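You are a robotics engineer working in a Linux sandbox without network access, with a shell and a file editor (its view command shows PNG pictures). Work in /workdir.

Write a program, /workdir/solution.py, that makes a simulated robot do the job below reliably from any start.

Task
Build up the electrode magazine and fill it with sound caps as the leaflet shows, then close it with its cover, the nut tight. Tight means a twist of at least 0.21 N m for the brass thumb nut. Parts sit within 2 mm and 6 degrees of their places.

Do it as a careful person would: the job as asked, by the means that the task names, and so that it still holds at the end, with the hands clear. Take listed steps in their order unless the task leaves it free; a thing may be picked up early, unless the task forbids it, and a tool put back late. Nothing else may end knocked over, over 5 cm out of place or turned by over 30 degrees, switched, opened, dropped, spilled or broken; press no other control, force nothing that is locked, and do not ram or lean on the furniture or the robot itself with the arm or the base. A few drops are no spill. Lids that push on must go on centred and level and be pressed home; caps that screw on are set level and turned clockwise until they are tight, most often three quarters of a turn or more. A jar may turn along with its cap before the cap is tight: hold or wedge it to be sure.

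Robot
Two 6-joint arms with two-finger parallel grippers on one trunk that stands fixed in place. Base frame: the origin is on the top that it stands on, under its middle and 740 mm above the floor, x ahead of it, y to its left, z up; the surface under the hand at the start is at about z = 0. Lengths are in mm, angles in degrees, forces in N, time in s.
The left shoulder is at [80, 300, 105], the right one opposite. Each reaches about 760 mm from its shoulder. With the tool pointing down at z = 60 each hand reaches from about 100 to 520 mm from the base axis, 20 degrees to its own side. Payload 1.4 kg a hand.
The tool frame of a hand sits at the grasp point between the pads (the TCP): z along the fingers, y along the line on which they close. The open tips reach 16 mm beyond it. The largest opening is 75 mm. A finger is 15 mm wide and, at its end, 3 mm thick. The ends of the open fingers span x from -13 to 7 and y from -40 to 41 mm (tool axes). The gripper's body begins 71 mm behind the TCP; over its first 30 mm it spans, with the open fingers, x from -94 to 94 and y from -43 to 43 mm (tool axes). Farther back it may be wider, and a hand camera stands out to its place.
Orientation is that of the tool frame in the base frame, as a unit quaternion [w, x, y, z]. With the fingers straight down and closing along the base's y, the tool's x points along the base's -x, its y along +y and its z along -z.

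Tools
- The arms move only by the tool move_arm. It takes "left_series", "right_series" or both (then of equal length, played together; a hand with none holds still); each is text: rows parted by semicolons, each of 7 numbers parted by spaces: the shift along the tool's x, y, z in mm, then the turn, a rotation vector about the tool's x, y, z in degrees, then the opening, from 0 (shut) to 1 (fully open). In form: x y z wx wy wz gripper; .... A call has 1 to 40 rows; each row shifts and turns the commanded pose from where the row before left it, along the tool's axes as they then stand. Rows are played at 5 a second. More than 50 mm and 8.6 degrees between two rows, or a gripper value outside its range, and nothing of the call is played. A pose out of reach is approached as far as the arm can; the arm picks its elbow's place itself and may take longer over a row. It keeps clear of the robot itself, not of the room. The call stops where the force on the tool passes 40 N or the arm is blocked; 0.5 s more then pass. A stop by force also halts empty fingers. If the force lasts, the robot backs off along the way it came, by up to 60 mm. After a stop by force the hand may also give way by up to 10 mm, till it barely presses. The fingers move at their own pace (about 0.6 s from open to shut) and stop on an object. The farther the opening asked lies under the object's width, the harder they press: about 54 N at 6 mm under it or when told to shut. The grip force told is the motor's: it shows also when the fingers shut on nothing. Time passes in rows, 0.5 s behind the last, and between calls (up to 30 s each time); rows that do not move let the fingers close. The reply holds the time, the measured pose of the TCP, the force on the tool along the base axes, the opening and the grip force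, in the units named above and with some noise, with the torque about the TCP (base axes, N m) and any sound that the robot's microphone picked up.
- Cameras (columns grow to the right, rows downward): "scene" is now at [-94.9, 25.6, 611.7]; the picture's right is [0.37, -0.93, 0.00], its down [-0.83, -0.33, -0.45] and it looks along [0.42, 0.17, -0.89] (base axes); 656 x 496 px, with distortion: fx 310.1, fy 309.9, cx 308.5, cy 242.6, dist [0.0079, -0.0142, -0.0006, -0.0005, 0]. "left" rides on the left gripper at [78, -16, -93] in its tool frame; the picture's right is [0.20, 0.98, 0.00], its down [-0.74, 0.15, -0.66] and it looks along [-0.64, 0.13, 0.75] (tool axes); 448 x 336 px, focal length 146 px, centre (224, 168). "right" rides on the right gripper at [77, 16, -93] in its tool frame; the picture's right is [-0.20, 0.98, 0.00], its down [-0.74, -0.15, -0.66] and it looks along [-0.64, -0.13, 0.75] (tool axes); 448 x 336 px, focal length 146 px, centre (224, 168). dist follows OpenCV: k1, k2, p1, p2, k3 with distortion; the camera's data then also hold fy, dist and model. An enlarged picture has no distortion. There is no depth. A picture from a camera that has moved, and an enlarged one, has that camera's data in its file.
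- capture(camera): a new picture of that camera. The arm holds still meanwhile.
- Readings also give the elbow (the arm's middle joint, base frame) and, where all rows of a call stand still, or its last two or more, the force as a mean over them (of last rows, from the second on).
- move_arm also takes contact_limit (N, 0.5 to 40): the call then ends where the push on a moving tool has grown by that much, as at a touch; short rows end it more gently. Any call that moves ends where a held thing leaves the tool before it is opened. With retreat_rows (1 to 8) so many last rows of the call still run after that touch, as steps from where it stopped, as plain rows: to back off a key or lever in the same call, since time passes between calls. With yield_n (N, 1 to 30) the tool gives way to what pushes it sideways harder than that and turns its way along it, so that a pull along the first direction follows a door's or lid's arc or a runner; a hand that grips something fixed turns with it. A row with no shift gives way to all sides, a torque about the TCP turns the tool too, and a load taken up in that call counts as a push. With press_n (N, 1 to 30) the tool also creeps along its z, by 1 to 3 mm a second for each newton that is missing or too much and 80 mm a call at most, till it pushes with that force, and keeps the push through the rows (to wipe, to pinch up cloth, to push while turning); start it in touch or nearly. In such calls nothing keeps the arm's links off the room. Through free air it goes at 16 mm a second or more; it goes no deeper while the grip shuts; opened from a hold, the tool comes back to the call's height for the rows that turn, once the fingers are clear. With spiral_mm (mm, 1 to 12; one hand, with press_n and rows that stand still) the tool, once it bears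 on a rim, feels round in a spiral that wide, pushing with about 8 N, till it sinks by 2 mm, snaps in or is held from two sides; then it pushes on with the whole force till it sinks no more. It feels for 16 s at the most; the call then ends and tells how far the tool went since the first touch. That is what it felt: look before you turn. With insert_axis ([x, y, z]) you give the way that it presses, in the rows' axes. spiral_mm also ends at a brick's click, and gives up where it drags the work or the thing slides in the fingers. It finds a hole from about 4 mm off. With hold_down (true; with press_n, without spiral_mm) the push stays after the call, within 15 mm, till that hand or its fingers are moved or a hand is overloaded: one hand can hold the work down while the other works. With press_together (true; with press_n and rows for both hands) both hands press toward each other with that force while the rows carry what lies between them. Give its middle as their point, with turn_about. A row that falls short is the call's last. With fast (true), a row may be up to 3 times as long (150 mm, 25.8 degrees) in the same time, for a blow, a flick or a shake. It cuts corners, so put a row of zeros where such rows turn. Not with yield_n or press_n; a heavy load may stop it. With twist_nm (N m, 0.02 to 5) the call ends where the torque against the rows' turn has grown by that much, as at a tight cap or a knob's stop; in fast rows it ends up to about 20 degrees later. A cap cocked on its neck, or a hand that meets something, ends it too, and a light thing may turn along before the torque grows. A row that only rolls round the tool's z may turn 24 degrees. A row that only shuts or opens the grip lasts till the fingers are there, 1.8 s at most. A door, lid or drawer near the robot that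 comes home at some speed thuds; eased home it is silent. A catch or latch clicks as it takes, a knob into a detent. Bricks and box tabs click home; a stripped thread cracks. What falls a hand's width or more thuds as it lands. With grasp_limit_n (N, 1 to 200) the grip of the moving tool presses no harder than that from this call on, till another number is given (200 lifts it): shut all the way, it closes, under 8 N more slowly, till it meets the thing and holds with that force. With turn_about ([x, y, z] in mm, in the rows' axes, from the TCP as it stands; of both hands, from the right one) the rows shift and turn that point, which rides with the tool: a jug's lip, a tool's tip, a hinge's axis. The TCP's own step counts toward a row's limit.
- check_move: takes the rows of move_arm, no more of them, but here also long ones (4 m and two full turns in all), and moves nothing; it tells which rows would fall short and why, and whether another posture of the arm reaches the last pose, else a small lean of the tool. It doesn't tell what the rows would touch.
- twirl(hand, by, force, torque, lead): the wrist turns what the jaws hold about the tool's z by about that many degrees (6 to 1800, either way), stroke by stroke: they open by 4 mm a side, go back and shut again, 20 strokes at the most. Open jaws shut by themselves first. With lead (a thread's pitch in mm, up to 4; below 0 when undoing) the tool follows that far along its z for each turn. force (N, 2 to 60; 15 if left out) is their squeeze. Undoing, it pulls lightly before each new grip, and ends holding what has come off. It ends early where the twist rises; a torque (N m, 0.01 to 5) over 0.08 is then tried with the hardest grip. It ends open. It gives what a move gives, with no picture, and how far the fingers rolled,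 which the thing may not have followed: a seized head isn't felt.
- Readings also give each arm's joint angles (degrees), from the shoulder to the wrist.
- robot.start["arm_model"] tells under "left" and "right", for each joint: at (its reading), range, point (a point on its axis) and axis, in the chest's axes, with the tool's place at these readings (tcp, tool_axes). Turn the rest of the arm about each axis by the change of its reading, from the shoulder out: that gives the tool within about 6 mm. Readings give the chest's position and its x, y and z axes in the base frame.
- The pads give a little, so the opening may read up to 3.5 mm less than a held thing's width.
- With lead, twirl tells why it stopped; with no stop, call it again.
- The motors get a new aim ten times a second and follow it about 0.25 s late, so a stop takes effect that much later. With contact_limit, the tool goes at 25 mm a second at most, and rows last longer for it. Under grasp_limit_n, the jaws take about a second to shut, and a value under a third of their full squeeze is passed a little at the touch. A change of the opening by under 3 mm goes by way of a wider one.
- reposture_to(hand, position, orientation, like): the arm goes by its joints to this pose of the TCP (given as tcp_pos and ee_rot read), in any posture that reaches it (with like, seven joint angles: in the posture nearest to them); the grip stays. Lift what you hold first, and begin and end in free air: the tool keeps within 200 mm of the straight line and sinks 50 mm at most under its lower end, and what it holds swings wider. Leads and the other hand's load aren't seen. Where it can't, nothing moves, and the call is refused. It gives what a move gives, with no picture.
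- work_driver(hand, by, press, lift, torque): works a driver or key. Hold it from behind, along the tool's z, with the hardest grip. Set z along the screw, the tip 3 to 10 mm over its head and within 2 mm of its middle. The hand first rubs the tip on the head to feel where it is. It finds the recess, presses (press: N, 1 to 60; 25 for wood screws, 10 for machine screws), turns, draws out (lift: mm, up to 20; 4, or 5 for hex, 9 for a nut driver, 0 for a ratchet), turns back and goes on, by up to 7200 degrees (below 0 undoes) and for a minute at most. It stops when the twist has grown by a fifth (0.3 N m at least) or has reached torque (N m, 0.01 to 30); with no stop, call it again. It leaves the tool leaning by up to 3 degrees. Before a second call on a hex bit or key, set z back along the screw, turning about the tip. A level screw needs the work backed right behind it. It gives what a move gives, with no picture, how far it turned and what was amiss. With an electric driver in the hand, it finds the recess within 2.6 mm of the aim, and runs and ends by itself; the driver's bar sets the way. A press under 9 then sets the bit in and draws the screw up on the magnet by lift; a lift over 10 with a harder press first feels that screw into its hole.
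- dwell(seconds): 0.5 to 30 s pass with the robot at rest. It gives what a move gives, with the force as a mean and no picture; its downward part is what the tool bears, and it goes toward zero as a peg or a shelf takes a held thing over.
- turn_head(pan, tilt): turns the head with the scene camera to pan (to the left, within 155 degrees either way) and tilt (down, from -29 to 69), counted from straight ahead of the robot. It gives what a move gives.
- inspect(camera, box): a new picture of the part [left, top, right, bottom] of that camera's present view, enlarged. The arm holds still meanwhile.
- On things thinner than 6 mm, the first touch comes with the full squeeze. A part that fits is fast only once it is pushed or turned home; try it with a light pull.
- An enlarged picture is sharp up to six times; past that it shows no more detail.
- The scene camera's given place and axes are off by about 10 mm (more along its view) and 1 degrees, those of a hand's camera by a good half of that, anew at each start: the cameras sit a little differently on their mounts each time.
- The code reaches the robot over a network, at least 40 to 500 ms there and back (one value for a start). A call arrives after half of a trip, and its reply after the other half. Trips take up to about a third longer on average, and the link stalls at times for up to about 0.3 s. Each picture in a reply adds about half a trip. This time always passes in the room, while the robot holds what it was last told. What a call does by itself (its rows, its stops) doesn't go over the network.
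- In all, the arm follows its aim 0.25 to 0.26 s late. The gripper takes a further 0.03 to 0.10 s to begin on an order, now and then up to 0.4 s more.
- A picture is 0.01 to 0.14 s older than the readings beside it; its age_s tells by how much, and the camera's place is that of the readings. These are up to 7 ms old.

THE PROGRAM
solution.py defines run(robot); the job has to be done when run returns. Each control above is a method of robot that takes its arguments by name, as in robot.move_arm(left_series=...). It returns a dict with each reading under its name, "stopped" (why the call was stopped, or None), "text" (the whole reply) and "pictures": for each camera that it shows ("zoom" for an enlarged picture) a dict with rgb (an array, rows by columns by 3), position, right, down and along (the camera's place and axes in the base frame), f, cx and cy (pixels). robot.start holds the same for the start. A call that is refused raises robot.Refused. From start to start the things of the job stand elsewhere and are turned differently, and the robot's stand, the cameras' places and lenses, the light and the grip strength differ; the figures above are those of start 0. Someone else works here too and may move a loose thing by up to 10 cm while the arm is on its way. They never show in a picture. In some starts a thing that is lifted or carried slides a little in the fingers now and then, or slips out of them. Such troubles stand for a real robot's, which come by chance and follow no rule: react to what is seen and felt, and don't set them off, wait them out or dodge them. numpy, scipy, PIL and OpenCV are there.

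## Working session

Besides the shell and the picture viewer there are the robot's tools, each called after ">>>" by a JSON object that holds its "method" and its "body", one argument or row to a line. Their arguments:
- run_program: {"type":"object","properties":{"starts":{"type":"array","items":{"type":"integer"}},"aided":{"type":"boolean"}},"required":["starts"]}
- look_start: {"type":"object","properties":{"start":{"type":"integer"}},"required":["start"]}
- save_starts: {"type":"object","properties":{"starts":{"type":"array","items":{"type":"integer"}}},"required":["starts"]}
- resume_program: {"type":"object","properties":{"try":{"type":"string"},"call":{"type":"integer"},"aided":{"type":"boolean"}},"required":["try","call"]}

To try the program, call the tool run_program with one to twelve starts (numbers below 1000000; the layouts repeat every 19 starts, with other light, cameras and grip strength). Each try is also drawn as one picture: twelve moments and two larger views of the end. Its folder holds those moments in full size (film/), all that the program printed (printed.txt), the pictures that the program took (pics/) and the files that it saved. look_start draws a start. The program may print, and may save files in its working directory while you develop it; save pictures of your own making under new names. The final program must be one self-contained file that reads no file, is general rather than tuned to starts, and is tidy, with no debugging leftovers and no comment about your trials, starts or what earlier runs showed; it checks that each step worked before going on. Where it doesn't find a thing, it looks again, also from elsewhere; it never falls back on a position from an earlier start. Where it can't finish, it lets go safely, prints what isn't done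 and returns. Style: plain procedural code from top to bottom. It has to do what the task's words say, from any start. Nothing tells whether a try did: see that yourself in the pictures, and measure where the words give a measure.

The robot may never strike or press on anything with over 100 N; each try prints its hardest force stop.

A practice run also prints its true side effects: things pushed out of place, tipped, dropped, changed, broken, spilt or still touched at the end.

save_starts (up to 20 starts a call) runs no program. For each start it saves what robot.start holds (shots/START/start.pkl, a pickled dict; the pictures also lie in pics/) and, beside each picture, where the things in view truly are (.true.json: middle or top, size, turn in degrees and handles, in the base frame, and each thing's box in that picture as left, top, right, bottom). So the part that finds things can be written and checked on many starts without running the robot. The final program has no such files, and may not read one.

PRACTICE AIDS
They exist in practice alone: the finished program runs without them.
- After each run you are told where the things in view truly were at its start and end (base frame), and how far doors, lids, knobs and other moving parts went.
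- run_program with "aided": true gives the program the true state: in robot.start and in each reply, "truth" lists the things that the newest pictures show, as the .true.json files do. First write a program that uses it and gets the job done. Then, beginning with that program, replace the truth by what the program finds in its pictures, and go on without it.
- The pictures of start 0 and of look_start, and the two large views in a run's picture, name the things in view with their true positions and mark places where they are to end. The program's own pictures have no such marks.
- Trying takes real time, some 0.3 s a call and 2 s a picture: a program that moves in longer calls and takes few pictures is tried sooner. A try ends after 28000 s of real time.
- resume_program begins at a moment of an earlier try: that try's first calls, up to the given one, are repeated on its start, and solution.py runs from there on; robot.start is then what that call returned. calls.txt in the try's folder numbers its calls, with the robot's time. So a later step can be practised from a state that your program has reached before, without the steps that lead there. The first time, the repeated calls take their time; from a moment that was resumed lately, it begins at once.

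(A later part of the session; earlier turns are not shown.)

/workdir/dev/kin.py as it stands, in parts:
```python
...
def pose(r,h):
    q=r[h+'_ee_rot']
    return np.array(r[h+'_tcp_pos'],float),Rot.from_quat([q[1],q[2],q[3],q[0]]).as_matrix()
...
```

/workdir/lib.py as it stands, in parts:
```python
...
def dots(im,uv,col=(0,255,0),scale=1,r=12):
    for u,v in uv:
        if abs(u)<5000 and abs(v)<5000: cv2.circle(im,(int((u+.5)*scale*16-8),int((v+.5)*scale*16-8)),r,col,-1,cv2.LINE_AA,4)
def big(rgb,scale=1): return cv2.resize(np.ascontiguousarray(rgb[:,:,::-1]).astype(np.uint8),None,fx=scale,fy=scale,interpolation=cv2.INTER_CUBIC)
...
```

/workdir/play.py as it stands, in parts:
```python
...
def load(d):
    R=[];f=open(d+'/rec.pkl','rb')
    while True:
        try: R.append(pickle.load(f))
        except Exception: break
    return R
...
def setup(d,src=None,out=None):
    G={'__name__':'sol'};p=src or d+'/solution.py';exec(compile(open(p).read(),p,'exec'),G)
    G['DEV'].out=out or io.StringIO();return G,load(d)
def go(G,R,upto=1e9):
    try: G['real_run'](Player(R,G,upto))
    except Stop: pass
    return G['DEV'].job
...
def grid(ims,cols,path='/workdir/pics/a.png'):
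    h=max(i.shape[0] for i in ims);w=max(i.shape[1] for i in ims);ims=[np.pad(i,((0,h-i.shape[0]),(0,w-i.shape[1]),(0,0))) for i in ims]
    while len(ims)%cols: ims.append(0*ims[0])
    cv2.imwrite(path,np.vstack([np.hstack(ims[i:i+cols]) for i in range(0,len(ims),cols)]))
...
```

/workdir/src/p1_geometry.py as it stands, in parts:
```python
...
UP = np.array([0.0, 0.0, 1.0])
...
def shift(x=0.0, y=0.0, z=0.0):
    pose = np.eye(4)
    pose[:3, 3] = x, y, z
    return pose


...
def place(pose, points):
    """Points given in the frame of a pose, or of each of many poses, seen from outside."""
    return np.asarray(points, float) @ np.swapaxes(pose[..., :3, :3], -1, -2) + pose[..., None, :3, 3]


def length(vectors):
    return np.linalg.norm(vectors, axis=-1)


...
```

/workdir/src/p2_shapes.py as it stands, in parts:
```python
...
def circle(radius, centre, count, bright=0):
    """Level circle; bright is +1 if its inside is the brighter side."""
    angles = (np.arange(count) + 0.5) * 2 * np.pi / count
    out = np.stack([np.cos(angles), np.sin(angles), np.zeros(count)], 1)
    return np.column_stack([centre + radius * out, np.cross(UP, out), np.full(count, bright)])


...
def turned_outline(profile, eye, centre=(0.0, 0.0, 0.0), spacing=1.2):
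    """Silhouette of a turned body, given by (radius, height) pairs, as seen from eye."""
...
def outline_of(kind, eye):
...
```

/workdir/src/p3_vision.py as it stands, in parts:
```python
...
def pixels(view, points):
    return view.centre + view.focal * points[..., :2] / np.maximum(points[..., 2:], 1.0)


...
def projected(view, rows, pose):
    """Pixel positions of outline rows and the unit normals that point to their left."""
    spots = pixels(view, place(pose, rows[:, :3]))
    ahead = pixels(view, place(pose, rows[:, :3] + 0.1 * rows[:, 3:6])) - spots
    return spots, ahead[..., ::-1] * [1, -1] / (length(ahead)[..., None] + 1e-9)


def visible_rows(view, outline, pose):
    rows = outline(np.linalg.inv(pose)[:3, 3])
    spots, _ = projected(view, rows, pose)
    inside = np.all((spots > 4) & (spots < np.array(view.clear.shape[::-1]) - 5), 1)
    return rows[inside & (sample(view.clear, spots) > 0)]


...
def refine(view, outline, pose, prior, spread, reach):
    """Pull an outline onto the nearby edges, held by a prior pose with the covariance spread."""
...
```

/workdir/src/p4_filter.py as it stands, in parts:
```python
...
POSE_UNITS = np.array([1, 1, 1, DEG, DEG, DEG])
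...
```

```bash
cd /workdir && cat runs/024*/log.txt | grep -v look_at_mag | sed 's/sup \([0-9.]*\) surp [0-9.]* n [0-9]* \[[^]]*\]/\1/' | cut -c1-170
```

```text
 123  577.8 shut F [-0.5, -2.0, 1.6] M [0.14, -0.06, 0.0] lag [-0.2  1.3 -0.5  1.3 -0.4 -0.1] q6 -63.10 grip 14.10 31.40 off [-1.1 -3.1 68.7]
 124  579.9 more F [-6.0, -4.4, -3.6] M [0.03, 0.21, 0.13] lag [-0.9  1.4 -2.3  2.4  0.4  1.4] q6 -52.30 grip 14.60 31.40 off [-1.1 -1.6 69. ]
 125  581.7 more F [-6.7, -5.3, -3.7] M [0.04, 0.08, 0.1] lag [-0.8  1.  -1.7  1.8 -1.5  1.3] q6 -41.00 grip 14.40 31.40 off [-1.3 -1.7 68.8]
 126  583.5 more F [-7.9, -5.7, -5.0] M [0.08, -0.05, 0.12] lag [-0.8  1.2 -2.   2.1 -1.4  1.3] q6 -30.00 grip 14.60 31.40 off [-1.7 -1.6 68.8]
 127  585.5 more F [-8.4, -4.5, -3.7] M [0.16, 0.05, 0.1] lag [-0.8  1.1 -1.8  1.9  0.4  1. ] q6 -18.91 grip 14.20 31.40 off [-1.4 -0.  68.9]
 129  585.5 look_at_held -> 0.59 rel [-0.9 -0.1 63.7] lean 0.66 yaw -177.85 open 31.40 true [392.0, -159.0, 74.0] tilt 0
 130  588.3 more F [-4.3, -2.7, -3.9] M [0.22, 0.11, 0.12] lag [-0.9  0.8 -1.9  2.3  0.6  1.2] q6 -8.41 grip 14.60 31.40 off [-2.5  0.3 68.6]
 131  590.3 more F [-7.6, -3.2, -5.4] M [0.23, -0.04, 0.11] lag [-1.1  1.3 -2.4  2.8  0.2  1.3] q6 2.29 grip 13.40 31.30 off [-1.8  0.6 69.1]
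 132  592.1 more F [-8.5, -4.0, -5.9] M [0.08, -0.07, 0.27] lag [-1.   1.1 -2.   2.5 -1.5  1.9] q6 12.40 grip 9.90 30.70 off [-1.8  0.9 69.5]
 133  594.6 more F [10.0, 3.4, 0.7] M [0.2, 0.05, 0.28] lag [-0.9 -2.   0.1  2.4 -0.5  2.2] q6 22.90 grip 11.70 31.10 off [-2.4  2.  69.4]
 135  594.6 look_at_held -> 0.55 rel [-0.7  0.9 63.2] lean 0.26 yaw 135.45 open 31.10 true [392.0, -159.0, 74.0] tilt 0
 136  596.9 more F [10.4, 3.3, 1.0] M [0.15, -0.01, 0.14] lag [-0.7 -2.   0.   3.  -0.2  1. ] q6 35.09 grip 11.10 31.00 off [-3.5  6.8 69.6]
 137  599.5 more F [7.3, 0.9, -1.4] M [0.12, -0.11, 0.07] lag [-0.5 -1.7 -0.3  3.7 -2.3  0.4] q6 46.60 grip 13.00 29.60 off [-3.7  9.1 69.8]
 138  602.1 more F [8.4, 0.1, -0.6] M [0.16, -0.11, 0.16] lag [-0.3 -1.8 -0.1  1.4 -2.6  1.5] q6 56.61 grip 9.80 27.40 off [-2.5 12.5 70. ]
 139  604.7 more F [10.0, 0.0, 1.1] M [-0.02, 0.01, 0.09] lag [-0.1 -1.6 -0.3  1.2 -3.4  1.2] q6 68.19 grip 7.30 23.30 off [ 1.1 15.3 70.2]
 141  604.7 look_at_held -> none rel [ 1.8 14.7 64. ] lean 2.66 yaw 85.31 open 23.30 true [392.0, -159.0, 74.0] tilt 0
 145  614.8 shut F [-2.6, -3.2, 1.2] M [0.21, -0.14, 0.09] lag [-0.4  1.2 -0.5  0.7 -0.3  0.2] q6 -63.50 grip 24.80 30.40 off [-2.7 -4.7 68.2]
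 146  616.8 more F [-6.8, -4.4, -4.9] M [0.09, 0.11, 0.37] lag [-1.1  1.2 -2.1  2.   0.4  2.4] q6 -53.60 grip 25.50 30.50 off [-3.6 -4.1 68.6]
 147  619.1 more F [-3.8, -2.3, -2.7] M [-0.15, 0.11, 0.17] lag [-1.   1.2 -1.8  2.6 -0.8  1.5] q6 -41.60 grip 23.60 29.20 off [-7.9 -4.9 68.4]
 148  621.7 STOPPED move_arm stopped in row 6 (right hand): the held thing left the tool; the commanded pose is now the measured one [-0.6, 0.5, 0.2] [-0.5, -0.4, -1.1]
 148  621.7 more F [-0.5, -0.4, -1.1] M [-0.02, -0.03, 0.01] lag [ -0.2  -0.2   1.    4.5  -0.9 -10.4] q6 -29.70 grip 26.60 0.00 off [-22.1  -2.7  70. ]
 149  622.5 STOPPED reposture_to stopped (right hand): the held thing left the tool; the commanded pose is now the measured one [0.3, -0.3, 0.3] [0.0, 0.7, 0.7]
 150  625.0 more F [-7.0, -0.7, -2.5] M [-0.02, 0.04, 0.09] lag [-1.1  1.3 -0.7  4.3  1.5  0.9] q6 -19.30 grip 27.20 0.00 off [-21.1  -0.5  72.1]
 152  625.0 look_at_held -> none rel [-18.2  -0.3  68.7] lean 4.00 yaw -177.51 open 0.00 true [392.0, -159.0, 74.0] tilt 0
 153  628.3 more F [-7.7, -1.8, -3.0] M [0.12, -0.08, 0.08] lag [-1.1  1.2 -0.5  4.6  1.8  0.7] q6 -8.40 grip 26.50 0.00 off [-22.8   0.8  72.2]
 154  631.1 more F [-8.0, -2.4, -3.2] M [0.16, -0.14, 0.11] lag [-1.   1.2 -0.5  4.4  1.9  0.7] q6 2.20 grip 26.50 0.00 off [-22.3   2.4  72.2]
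 155  634.2 more F [8.8, 5.5, -0.1] M [0.1, -0.04, 0.09] lag [-0.9 -1.7  1.3  4.5  1.8  0.3] q6 13.30 grip 26.50 0.00 off [-21.6   4.3  72.1]
 156  637.6 more F [10.1, 4.7, 2.9] M [0.09, 0.04, 0.08] lag [-0.8 -1.9  1.2  2.3  1.5  0.5] q6 23.70 grip 26.80 0.00 off [-20.2   7.   71.7]
 158  637.6 look_at_held -> none rel [-17.2   4.   68.4] lean 3.97 yaw 133.61 open 0.00 true [392.0, -159.0, 74.0] tilt 0
 159  641.0 more F [10.7, 5.5, 1.3] M [0.1, 0.06, 0.09] lag [-0.8 -1.9  1.2  2.5  1.6  0.3] q6 34.60 grip 26.20 0.00 off [-20.2   8.5  71.8]
 160  643.8 more F [9.9, 5.0, 2.3] M [0.1, 0.06, 0.05] lag [-0.8 -1.8  1.2  2.4  1.3  0.5] q6 45.30 grip 26.90 0.00 off [-18.7   9.9  72.1]
 161  646.6 more F [6.8, 3.5, 1.1] M [0.08, -0.1, 0.05] lag [-0.8 -1.9  1.3  2.2  1.3  0.5] q6 56.30 grip 26.60 0.00 off [-17.3  10.8  72.4]
 162  649.4 more F [8.8, 4.6, 2.2] M [0.08, -0.06, 0.09] lag [-0.7 -1.8  1.2  2.2  1.2  0.4] q6 67.60 grip 26.30 0.00 off [-15.7  11.8  73.2]
 164  649.4 look_at_held -> none rel [-16.1   6.6  70. ] lean 3.83 yaw 85.50 open 0.00 true [392.0, -159.0, 74.0] tilt 0
 168  659.7 shut F [-6.2, -3.4, -0.2] M [0.17, -0.41, 0.13] lag [-0.   0.9 -0.3  0.1  0.2 -0.1] q6 -63.80 grip 51.30 30.50 off [ 2.   2.3 67.6]
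 169  661.8 more F [-9.6, -3.4, -3.9] M [-0.05, -0.15, 0.58] lag [-0.8  1.  -1.7  1.3 -0.9  3.7] q6 -55.40 grip 50.30 30.40 off [ 3.6  1.6 67.7]
 170  664.4 more F [-6.7, -3.9, -3.6] M [-0.1, 0.03, 0.85] lag [-1.1  0.7 -1.3  0.8 -1.3  5.3] q6 -45.90 grip 51.40 30.50 off [ 4.4  1.5 67.9]
 171  666.8 more F [-9.6, -4.8, -4.5] M [0.04, -0.23, 0.74] lag [-1.   0.8 -1.5  0.6 -1.4  4.7] q6 -34.31 grip 51.30 31.10 off [ 6.6  1.4 67.8]
 172  669.2 more F [-12.0, -4.3, -3.2] M [-0.04, -0.22, 0.27] lag [-0.5  0.9 -1.8  0.4 -1.3  1.7] q6 -20.50 grip 50.80 30.40 off [11.1 -0.2 67.6]
 174  669.2 look_at_held -> 0.56 rel [ 4.9 -0.9 69.2] lean 7.07 yaw -177.47 open 30.40 true [392.0, -159.0, 74.0] tilt 0
 175  672.6 more F [-14.4, -5.2, 0.7] M [0.03, -0.16, 0.72] lag [-1.1  1.3 -1.6 -4.1 -1.3  4.1] q6 -11.30 grip 50.20 30.40 off [11.5 -1.4 68.2]
 176  674.4 more F [-16.1, -5.2, -0.5] M [0.06, -0.22, 0.7] lag [-1.1  1.4 -1.9 -4.7 -1.1  4.2] q6 -1.40 grip 51.10 30.50 off [13.7 -5.1 68.3]
 177  676.9 more F [4.7, 3.3, 1.5] M [0.09, -0.26, 0.59] lag [-1.2 -1.8 -0.2 -4.7 -0.9  3.9] q6 8.90 grip 46.30 29.80 off [16.2 -9.9 68.9]
 178  679.3 STOPPED move_arm stopped in row 9 (right hand): the held thing left the tool; the commanded pose is now the measured one [-1.1, 0.9, 0.8] [10.3, 3.0, 5.7]
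 178  679.3 more F [10.3, 3.0, 5.7] M [-0.12, 0.03, -0.04] lag [ 1.2  2.1 -4.1 -1.9  1.2 -7.9] q6 20.69 grip 39.10 0.00 off [ 15.1 -10.9  76.7]
 180  679.3 look_at_held -> none rel [ 9.9 -5.3 78.1] lean 1.17 yaw 134.72 open 0.00 true [392.0, -159.0, 74.0] tilt 0
 181  679.3 REFUSED reposture_to it found no way there; nothing moved
 182  680.8 MOVE_ARM ['right hand out of reach, approached as far as the arm can: row 1 (row 1: joint 4 at its end (1 is at the shoulder); short by 16.0 mm and 3.0 degree
 182  680.8 more F [11.1, 3.0, 6.6] M [-0.1, 0.04, -0.1] lag [-0.  -0.1 -0.   0.  -0.   0.1] q6 20.49 grip 39.40 0.00 off [14.5 -9.1 77.2]
 183  680.8 REFUSED reposture_to it found no way there; nothing moved
 184  681.7 MOVE_ARM ['right hand out of reach, approached as far as the arm can: row 1 (row 1: joint 4 at its end (1 is at the shoulder); short by 11.0 mm and 2.0 degree
 184  681.7 more F [10.3, 3.6, 6.6] M [-0.07, 0.02, -0.06] lag [-0.   0.  -0.   0.   0.   0.1] q6 20.39 grip 39.70 0.00 off [14.5 -9.  77.1]
 185  681.7 REFUSED reposture_to it found no way there; nothing moved
 186  682.6 MOVE_ARM ['right hand out of reach, approached as far as the arm can: row 1 (row 1: joint 4 at its end (1 is at the shoulder); short by 11.0 mm and 4.0 degree
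 186  682.6 more F [10.4, 2.4, 6.8] M [-0.04, 0.07, -0.1] lag [ 0.  0. -0.  0.  0. -0.] q6 20.40 grip 39.40 0.00 off [14.5 -9.  76.9]
 187  682.6 REFUSED reposture_to it found no way there; nothing moved
 188  683.6 MOVE_ARM ['right hand out of reach, approached as far as the arm can: row 1 (row 1: joint 4 at its end (1 is at the shoulder); short by 12.0 mm and 4.0 degree
 188  683.6 more F [10.8, 2.0, 5.7] M [-0.03, 0.04, -0.1] lag [0. 0. 0. 0. 0. 0.] q6 20.40 grip 39.50 0.00 off [14.5 -9.  76.9]
 190  683.6 look_at_held -> none rel [ 9.9 -5.2 78. ] lean 1.22 yaw 134.87 open 0.00 true [392.0, -159.0, 74.0] tilt 0
 190  683.6 END 263.02
```

```bash
cd /workdir && python3 - <<'EOF'
from play import *
R=load('runs/024_start6')
print(R[0][2]['arm_model']['right'] if 'arm_model' in R[0][2] else R[0][2].keys())
for i in (13,50,51,59,62,63,64,65):
    n,k,r=R[i];print(i,n,str(k)[:300]);print('   ',r if isinstance(r,str) else [l for l in r['text'].split('\n') if not l.startswith(('left','chest','head','right_e','right_c','right_o','right_g'))])
import collections,glob
c=collections.Counter()
for d in sorted(glob.glob('runs/01[5-9]*')+glob.glob('runs/02*')):
    if not os.path.exists(d+'/rec.pkl'): continue
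    for n,k,r in load(d):
        if isinstance(r,dict):
            for l in r.get('text','').split('\n'):
                if not l.startswith(('left_','right_','chest','head','time','left joints','right joints')): c[''.join(ch for ch in l if not ch.isdigit())[:110]]+=1
for l,n in c.most_common(25): print(n,l)
EOF
```

```text
{'at': [0.65, 25.62, 0.0, 73.78, 80.94, 88.86, 1.08], 'range': [[-148.0, 173.0], [-88.0, 118.0], [0.0, 0.0], [2.0, 175.0], [-88.0, 88.0], [2.0, 178.0], [-118.0, 118.0]], 'point': [[60.0, -300.0, -40.9], [80.0, -299.7, 0.0], [80.0, -299.7, 0.0], [194.2, -298.4, 238.1], [445.7, -295.6, 257.2], [484.7, -295.2, 183.0], [445.0, -294.9, 148.0]], 'axis': [[0.0, 0.0, 1.0], [-0.0114, 0.9999, 0.0], [0.0, 0.0, 0.0], [-0.0114, 0.9999, 0.0], [-0.0114, 0.9999, 0.0], [-0.9999, -0.0114, 0.0059], [-0.0061, 0.0197, -0.9998]], 'slides': [False, False, False, False, False, False, False], 'tcp': [400.2, -292.0, 17.3], 'tool_axes': [[-1.0, 0.0074, 0.0063], [0.0075, 0.9998, 0.0197], [-0.0061, 0.0197, -0.9998]]}
13 move_arm {'right_series': '0.1589 6.1097 1.1097 -1.4986 -0.3305 -0.8295 0.0000;-0.1740 0.4730 -1.4036 -0.6624 0.5818 6.3754 0.0000;-0.3649 0.2252 -0.1690 -0.0144 0.1478 6.4491 0.0000;0 0 0 0 0 0 0.0000;0 0 0 0 0 0 0.0000;0 0 0 0 0 0 0.0000'}
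    ['time_s: 592.1', 'right_tcp_pos: [394.2, -160.9, 92.7]', 'right_mean force: [-8.07, -4.36, -5.11]', 'right_torque: [0.08, -0.07, 0.27]', 'right_joint angles: [22.4, 31.4, 0.0, 71.9, 77.8, 92.9, 12.4]', "right joints allow a turn about the tool's z of: [100.0, -140.0]"]
50 move_arm {'right_series': '4.8386 1.3436 -5.6223 -0.5178 -0.0103 1.6243 0.0000;-0.8388 0.5679 0.0932 -0.1738 -0.3224 4.0681 0.0000;-1.9762 1.3252 0.4479 -0.4482 -0.6863 2.3637 0.0000;-0.1902 0.3767 -0.1157 -0.0813 -0.0725 5.6327 0.0000;0 0 0 0 0 0 0.0000;0 0 0 0 0 0 0.0000;0 0 0 0 0 0 0.0000'}
    ['time_s: 661.8', 'right_tcp_pos: [391.5, -167.3, 91.3]', 'right_mean force: [-9.6, -4.32, -3.7]', 'right_torque: [-0.05, -0.15, 0.58]', 'right_joint angles: [28.1, 27.9, 0.0, 78.1, 77.8, 91.0, -55.4]', "right joints allow a turn about the tool's z of: [180.0, -60.0]"]
51 move_arm {'right_series': '-0.6693 -10.7604 -0.5075 2.5090 0.4218 -2.9891 0.0000;-0.8665 -1.3252 0.1718 0.7772 -0.2278 6.8284 0.0000;2.7167 3.0294 -0.5208 -0.7158 0.6511 0.1792 0.0000;2.8619 3.1587 -0.5497 -0.7637 0.6831 -0.0417 0.0000;1.0361 1.4661 -0.2214 -0.3376 0.2353 3.9826 0.0000;-2.9296 3.0557 0.7413 
    ['time_s: 664.4', 'right_tcp_pos: [391.0, -167.2, 91.6]', 'right_mean force: [-8.34, -4.16, -3.53]', 'right_torque: [-0.1, 0.03, 0.85]', 'right_joint angles: [27.5, 29.7, 0.0, 75.4, 79.1, 91.2, -45.9]', "right joints allow a turn about the tool's z of: [160.0, -70.0]"]
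59 move_arm {'right_series': '1.4276 0.8332 18.5690 0.3255 3.3247 -3.4887 0.0000;-1.4536 -1.4423 0.3407 -0.3090 0.1831 7.5783 0.0000;0.5869 0.0865 -4.7595 -0.2256 -0.7621 -0.0390 0.0000;0.5871 0.0869 -4.7595 -0.2256 -0.7621 -0.0391 0.0000;0.5872 0.0873 -4.7595 -0.2256 -0.7621 -0.0391 0.0000;0.7762 0.0391 -4.552
    ['time_s: 679.3', 'right_tcp_pos: [379.2, -164.7, 100.9]', 'right_mean force: [6.3, 4.16, 3.37]', 'right_torque: [-0.12, 0.03, -0.04]', 'right_joint angles: [18.8, 37.1, 0.0, 63.8, 89.9, 86.5, 20.7]', "right joints allow a turn about the tool's z of: [0.0, 0.0]", 'stopped in row 9 (right hand): the held thing left the tool; the commanded pose is now the measured one']
62 reposture_to {'hand': 'right', 'position': [379.3374850621963, -164.72674503661437, 101.36213578061601], 'orientation': [-0.09867012959955812, 0.019489005315312193, 0.994924844500381, -0.002989647557659693]}
    it found no way there; nothing moved
63 move_arm {'right_series': '-15.5322 -0.8038 1.0957 -0.3644 -2.5482 1.3503 0.0000;-2.5407 0.6892 4.1580 0.4329 0.3744 1.8961 0.0000;-2.5154 0.7678 4.1601 0.4396 0.3582 1.8759 0.0000;-0.4955 0.8219 1.2945 0.0192 0.1955 1.1845 0.0000;3.1053 0.6890 -3.7555 -0.7365 -0.0621 -0.0175 0.0000;3.1437 0.7127 -3.7190 -0.
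    ['time_s: 680.8', 'right_tcp_pos: [379.3, -164.7, 100.8]', 'right_torque: [-0.1, 0.04, -0.1]', 'right_joint angles: [18.8, 37.1, 0.0, 63.8, 89.9, 86.5, 20.5]', 'right hand out of reach, approached as far as the arm can: row 1 (row 1: joint 4 at its end (1 is at the shoulder); short by 16.0 mm and 3.0 degrees)', "right joints allow a turn about the tool's z of: [0.0, 0.0]"]
64 reposture_to {'hand': 'right', 'position': [379.29601721292215, -164.68629080489256, 100.81072191777027], 'orientation': [-0.09909104423916103, 0.0179618301701685, 0.9949108606252518, -0.0032736857593771676]}
    it found no way there; nothing moved
65 move_arm {'right_series': '-7.8138 2.5734 7.1685 -1.7064 -0.0345 1.4399 0.0000;-2.2957 1.0866 3.7343 -0.3997 0.2552 6.1273 0.0000;-2.4951 1.2135 3.5646 -0.3647 0.2787 5.9200 0.0000;-2.2004 1.1899 2.3636 -0.3450 0.1725 4.9565 0.0000;0.7003 0.0693 -4.4633 -0.4577 -0.6155 -0.0790 0.0000;0.7002 0.0698 -4.4633 -0
    ['time_s: 681.7', 'right_tcp_pos: [379.3, -164.7, 100.8]', 'right_torque: [-0.07, 0.02, -0.06]', 'right_joint angles: [18.8, 37.1, 0.0, 63.8, 89.8, 86.5, 20.4]', 'right hand out of reach, approached as far as the arm can: row 1 (row 1: joint 4 at its end (1 is at the shoulder); short by 11.0 mm and 2.0 degrees)', "right joints allow a turn about the tool's z of: [0.0, 0.0]"]
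1197 . times; it has an f, cx and cy of its own
74 every row is in reach
10 right hand would fall short: row , , , , , , , , , , , , , , , ,  (row : the arm would meet the robot's body; 
7 fingers rolled: .
7 strokes: 
4 left hand out of reach, approached as far as the arm can: row  (row : the arm would meet the robot's body; sho
4 right hand out of reach, approached as far as the arm can: row  (row : joint  at its end ( is at the shoulder)
3 left hand would fall short: row ,  (row : the arm would meet the robot's body; short by . mm and . degrees; no
3 stopped: the arm has no room for the strokes
2 right hand would fall short: row , , , , , , , , , , , , , , ,  (row : the arm would meet the robot's body; sh
2 right hand would fall short: row , , , , , , , , , , , , , , , , , , , , , ,  (row : the arm would meet the ro
2 stopped in row  (right hand): the held thing left the tool; the commanded pose is now the measured one
1 right hand out of reach, approached as far as the arm can: row  (row : the arm would meet the robot's body; sh
1 right hand would fall short: row , , , , , , , , , , , , , ,  (row : the arm would meet the robot's body; shor
1 stopped: the grip shut on nothing
1 stopped in row  (right hand): the torque grew by the amount asked; the commanded pose is now the measured one
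1 stopped (right hand): the held thing left the tool; the commanded pose is now the measured one
```

```bash
cd /workdir && cat t28.py | head -60; cat lib.py
```

```text
exec(open('/workdir/lib.py').read())
from scipy.optimize import least_squares
H=pickle.load(open('/workdir/hviews2.pkl','rb'))
P0=dict(hu=88,hv=95,top=8,bot=0,bev=1.5,l0=77.5,l1=87,lv=55,lz=8.2,wu=74,wv=81,wz=9.5,wr=7,rimz=30,pinu=32,pinr=4,pinz=34,pintop=36,pintr=2.5,sz0=65,sz1=75,stop=76,sr=4,floor=24)
names=list(P0)
def model(p,eye):
    p=SimpleNamespace(**dict(zip(names,p)))
    rows=[circle(p.wr,np.array([u,v,p.wz]),14,1) for u in (-p.wu,p.wu) for v in (-p.wv,p.wv)]
    C=np.array([[-1,-1,0],[1,-1,0],[1,1,0],[-1,1,0]])*[p.hu-p.bev,p.hv-p.bev,0]
    for a,b in zip(C,np.roll(C,-1,0)):
        m=(a+b)/2;o=m/length(m);near=(eye-m)@o>0
        c=m+UP*(p.bot+p.bev if near else p.top-p.bev);n=np.cross(eye-c,b-a);n=n/length(n)*np.sign(n@o)
        rows.append(segment(a+c-m+p.bev*n,b+c-m+p.bev*n,26,-1)[1:-1])
    L=np.array([[p.l0,-p.lv,p.lz],[p.l1,-p.lv,p.lz],[p.l1,p.lv,p.lz],[p.l0,p.lv,p.lz]])
    rows+=[segment(L[i],L[(i+1)%4],c,1) for i,c in enumerate((4,14,4,14))]
    rows.append(circle(77,p.rimz*UP,70,1))
    for u,r,z0,z1,n in ((p.pinu,p.pinr,p.floor+1,p.pinz-1,5),(0,p.sr,66,74,5),(0,6,26,60,10)):
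        e=eye[:2]-[u,0]
        for a in heading(e)+np.arccos(r/length(e))*np.array([-1,1]): rows.append(segment((u+r*np.cos(a),r*np.sin(a),z0),(u+r*np.cos(a),r*np.sin(a),z1),n))
    rows+=[circle(p.pinr,np.array([p.pinu,0,p.floor]),12),circle(p.pintr,np.array([p.pinu,0,p.pintop]),12),circle(3.2,p.stop*UP,12),circle(6,p.floor*UP,12)]
    return np.vstack(rows)
G=np.repeat(np.arange(11),[56,96,36,70,10,10,20,12,12,12,12]);GN='washer plate label rim pin m8 shaft pinfoot pintop m8top foot'.split()
p=np.array(list(P0.values()),float)
V=[]
for h in H:
    v=make_view(h['pic'],'left');v.clear=h['clear'];V.append(v)
poses=[h['pose'] for h in H]
for it,reach in enumerate((6,4,3,2.5,2)):
    O=[]
    for v,T,h in zip(V,poses,H):
        eye=np.linalg.inv(T)[:3,3];rows=model(p,eye);sp,nr=projected(v,rows,T)
        ok=np.all((sp>6)&(sp<np.array([442,330])),1)&(sample(v.clear,sp)>0)
        ok&=~((G<3)&behind_post(rows,eye,77.5,9,30));ok&=~((G==3)&(rows[:,:2]@eye[:2]>77**2))
        for g,u,s in ((7,32,1),(8,32,-1),(9,0,-1),(10,0,1)): ok&=~((G==g)&(s*((rows[:,:2]-[u,0])@(eye[:2]-[u,0]))<0.2*4*length(eye[:2])))
        if h['n']>80: ok&=G<4
        off,st=nearest_edges(v,sp,nr,rows[:,6],reach);ok&=st>4*v.grain+3
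        O.append((eye,ok,(sp+off[:,None]*nr)[ok],nr[ok]))
    def res(x,split=False):
        r=[]
        for i,(v,T,(eye,ok,e,nr)) in enumerate(zip(V,poses,O)):
            r.append(((e-pixels(v,place(T@nudge(x[len(p)+6*i:][:6]*[1,1,1,.01,.01,.01]),model(x[:len(p)],eye)[ok,:3])))*nr).sum(1))
        if split: return r
        return np.concatenate(r+[(x[:len(p)]-list(P0.values()))*np.array([30 if n=='bot' else .3 for n in names])])
    from scipy.sparse import lil_matrix
    x0=np.append(p,np.zeros(6*len(V)));n=len(res(x0));S=lil_matrix((n,len(x0)),dtype=int);S[:,:len(p)]=1;k=0
    for i,o in enumerate(O): S[k:k+o[1].sum(),len(p)+6*i:len(p)+6*i+6]=1;k+=o[1].sum()
    x=x0
    for _ in range(4):
        r=res(x);J=np.zeros((n,len(x)))
        for j in range(len(p)): d=x.copy();d[j]+=1e-3;J[:,j]=(res(d)-r)/1e-3
        for j in range(6):
            d=x.copy();d[len(p)+j::6]+=1e-3;c=(res(d)-r)/1e-3;k=0
            for i,o in enumerate(O): m=o[1].sum();J[k:k+m,len(p)+6*i+j]=c[k:k+m];k+=m
        w=1/(1+(r/(.2*reach))**2);w[-len(p):]=1
        x=x-np.linalg.solve(J.T@(w[:,None]*J)+1e-4*np.eye(len(x)),J.T@(w*r))
    r=res(x,True);p=x[:len(p)];poses=[T@nudge(x[len(p)+6*i:][:6]*[1,1,1,.01,.01,.01]) for i,T in enumerate(poses)]
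    g=np.concatenate([G[o[1]] for o in O]);r=np.concatenate(r)
    print({n:round(float(v),2) for n,v in zip(names,p)});print('   ',{GN[k]:round(float(np.median(np.abs(r[g==k]))),2) for k in range(11)})
ims=[]
for i in (2,5,6,8):
import glob,pickle,json,time,sys
for f in sorted(glob.glob('/workdir/src/p*.py')): exec(compile(open(f).read(),f,'exec'))
np.set_printoptions(precision=2,suppress=True,linewidth=200)
def loadpic(path):
    c=json.load(open(path+'.json'))
    for k in ('position','right','down','along'): c[k]=np.array(c[k])
    c['rgb']=cv2.imread(path+'.png')[:,:,::-1].copy();return c
def dots(im,uv,col=(0,255,0),scale=1,r=12):
    for u,v in uv:
        if abs(u)<5000 and abs(v)<5000: cv2.circle(im,(int((u+.5)*scale*16-8),int((v+.5)*scale*16-8)),r,col,-1,cv2.LINE_AA,4)
def big(rgb,scale=1): return cv2.resize(np.ascontiguousarray(rgb[:,:,::-1]).astype(np.uint8),None,fx=scale,fy=scale,interpolation=cv2.INTER_CUBIC)
def grid(ims,cols,path='/workdir/pics/a.png'):
    h=max(i.shape[0] for i in ims);w=max(i.shape[1] for i in ims);ims=[np.pad(i,((0,h-i.shape[0]),(0,w-i.shape[1]),(0,0))) for i in ims]
    while len(ims)%cols: ims.append(0*ims[0])
    cv2.imwrite(path,np.vstack([np.hstack(ims[i:i+cols]) for i in range(0,len(ims),cols)]))
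```

```bash
cd /workdir && cat > t34.py <<'EOF'
from play import *
import pickle
out=[]
for run,lo in (('023_start6',80),('024_start6',0)):
    G,R=setup('/workdir/runs/'+run);S=[]
    f=G['look_at_held']
    def g(job,hand,*a,f=f,G=G,S=S):
        V=[];s0=G['search']
        def s1(view,*a,**k): V.append(view);return s0(view,*a,**k)
        G['search']=s1;r=f(job,hand,*a);G['search']=s0
        S.append((G['DEV'].n,V[0],np.linalg.inv(G['camera_pose'](V[0],job.errors))@job.fixed['housing'],r and r.pose));return r
    G['look_at_held']=g
    go(G,R,119 if run[2]=='3' else 17);out+=S
pickle.dump(out,open('nutviews.pkl','wb'));print([o[0] for o in out])
EOF
python3 t34.py; cat > t35.py <<'EOF'
exec(open('/workdir/lib.py').read())
S=pickle.load(open('nutviews.pkl','rb'))
ims=[]
for n,v,H,fit in S[-4:]:
    T=H@shift(z=65.1);im=big(np.clip(v.image*1.5,0,255),2)
    rows=visible_rows(v,lambda e:outline_of('nut',e),T);dots(im,projected(v,rows,T)[0],(0,255,0),2,20)
    dots(im,pixels(v,place(T,circle(15.9,18*UP,60)[:,:3])),(255,0,255),2,14)
    ims.append(im[:, 100:800])
grid(ims,2)
EOF
python3 t35.py
```

```text
[280, 305, 312, 319, 326, 333, 340, 347, 357, 367, 377, 383, 389, 395, 129, 135]
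```

View /workdir/pics/a.png

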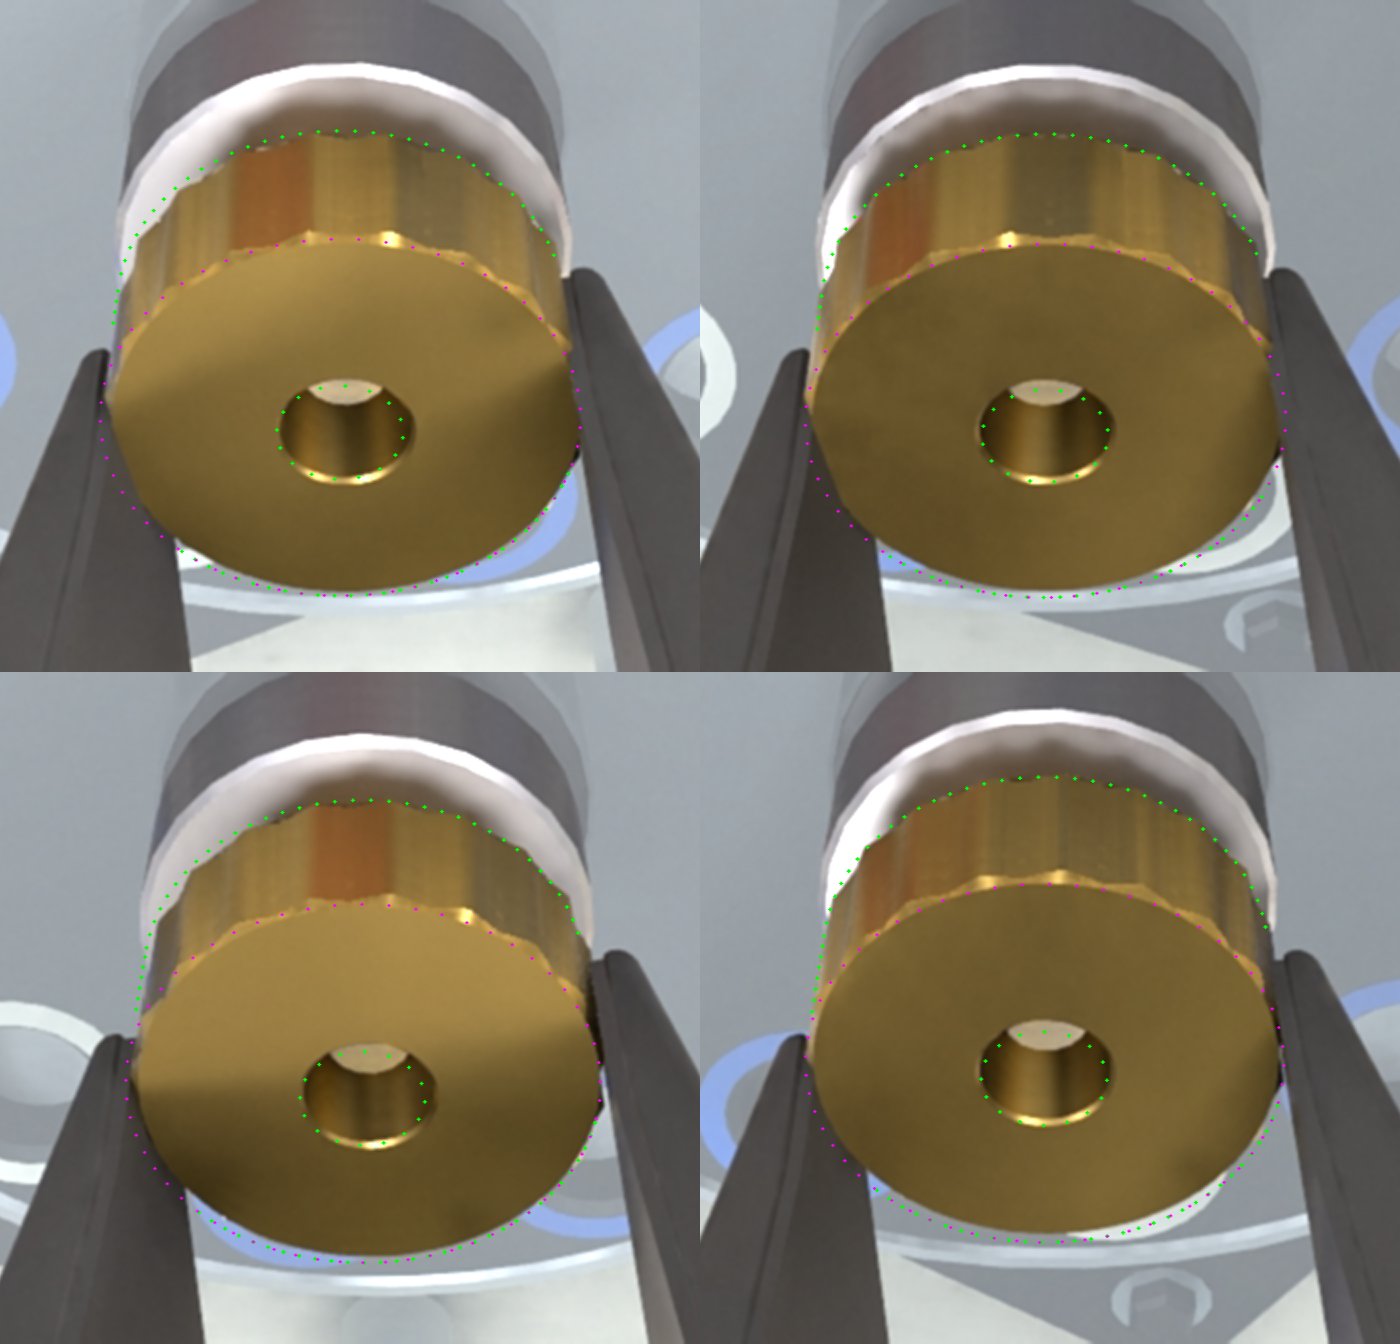

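```bash
cd /workdir && cat > t35.py <<'EOF'
exec(open('/workdir/lib.py').read())
S=pickle.load(open('nutviews.pkl','rb'))[1:]
Z=65+1.25/360*np.array([1810,1605,1400,1195,990,785,580,375,375,170,135,100,65,20,0][:len(S)])
Z[:9]=65+1.25/360*(205*np.arange(8,-1,-1)+205)
for r,b,bore in ((15.9,0.01,4.2),(15.75,0.5,4.3),(15.7,0.5,4.3),(15.75,0.4,4.2),(15.8,0.5,4.2),(15.8,0.6,None)):
    prof=[(8.5,0),(9,0.5),(9,6),(r-b,6),(r,6+b),(r,18-b),(r-b,18)]
    ol=lambda e:np.vstack([turned_outline(prof,e)]+([circle(bore,18*UP,16,-1)] if bore else []))
    E=[]
    for (n,v,H,fit),z in zip(S,Z):
        T=H@shift(z=z);sp=np.diag((POSE_UNITS*[2,2,2,.7,.7,.01])**2);f=refine(v,ol,T,T,sp,4)
        d=f.pose[:3,3]-T[:3,3];E.append([d@T[:3,3]/length(T[:3,3]),(np.linalg.inv(H)@f.pose)[2,3]-z,f.support])
    print(r,b,bore,np.mean(E,0),np.std(E,0))
EOF
python3 t35.py
```

```text
15.9 0.01 4.2 [ 1.67 -1.29  0.51] [0.68 0.54 0.09]
15.75 0.5 4.3 [-0.22  0.26  0.56] [0.13 0.15 0.04]
15.7 0.5 4.3 [-0.52  0.49  0.56] [0.14 0.16 0.04]
15.75 0.4 4.2 [-0.    0.07  0.56] [0.12 0.14 0.03]
15.8 0.5 4.2 [-0.02  0.1   0.56] [0.11 0.12 0.03]
15.8 0.6 None [-0.37  0.39  0.61] [0.1  0.15 0.03]
```

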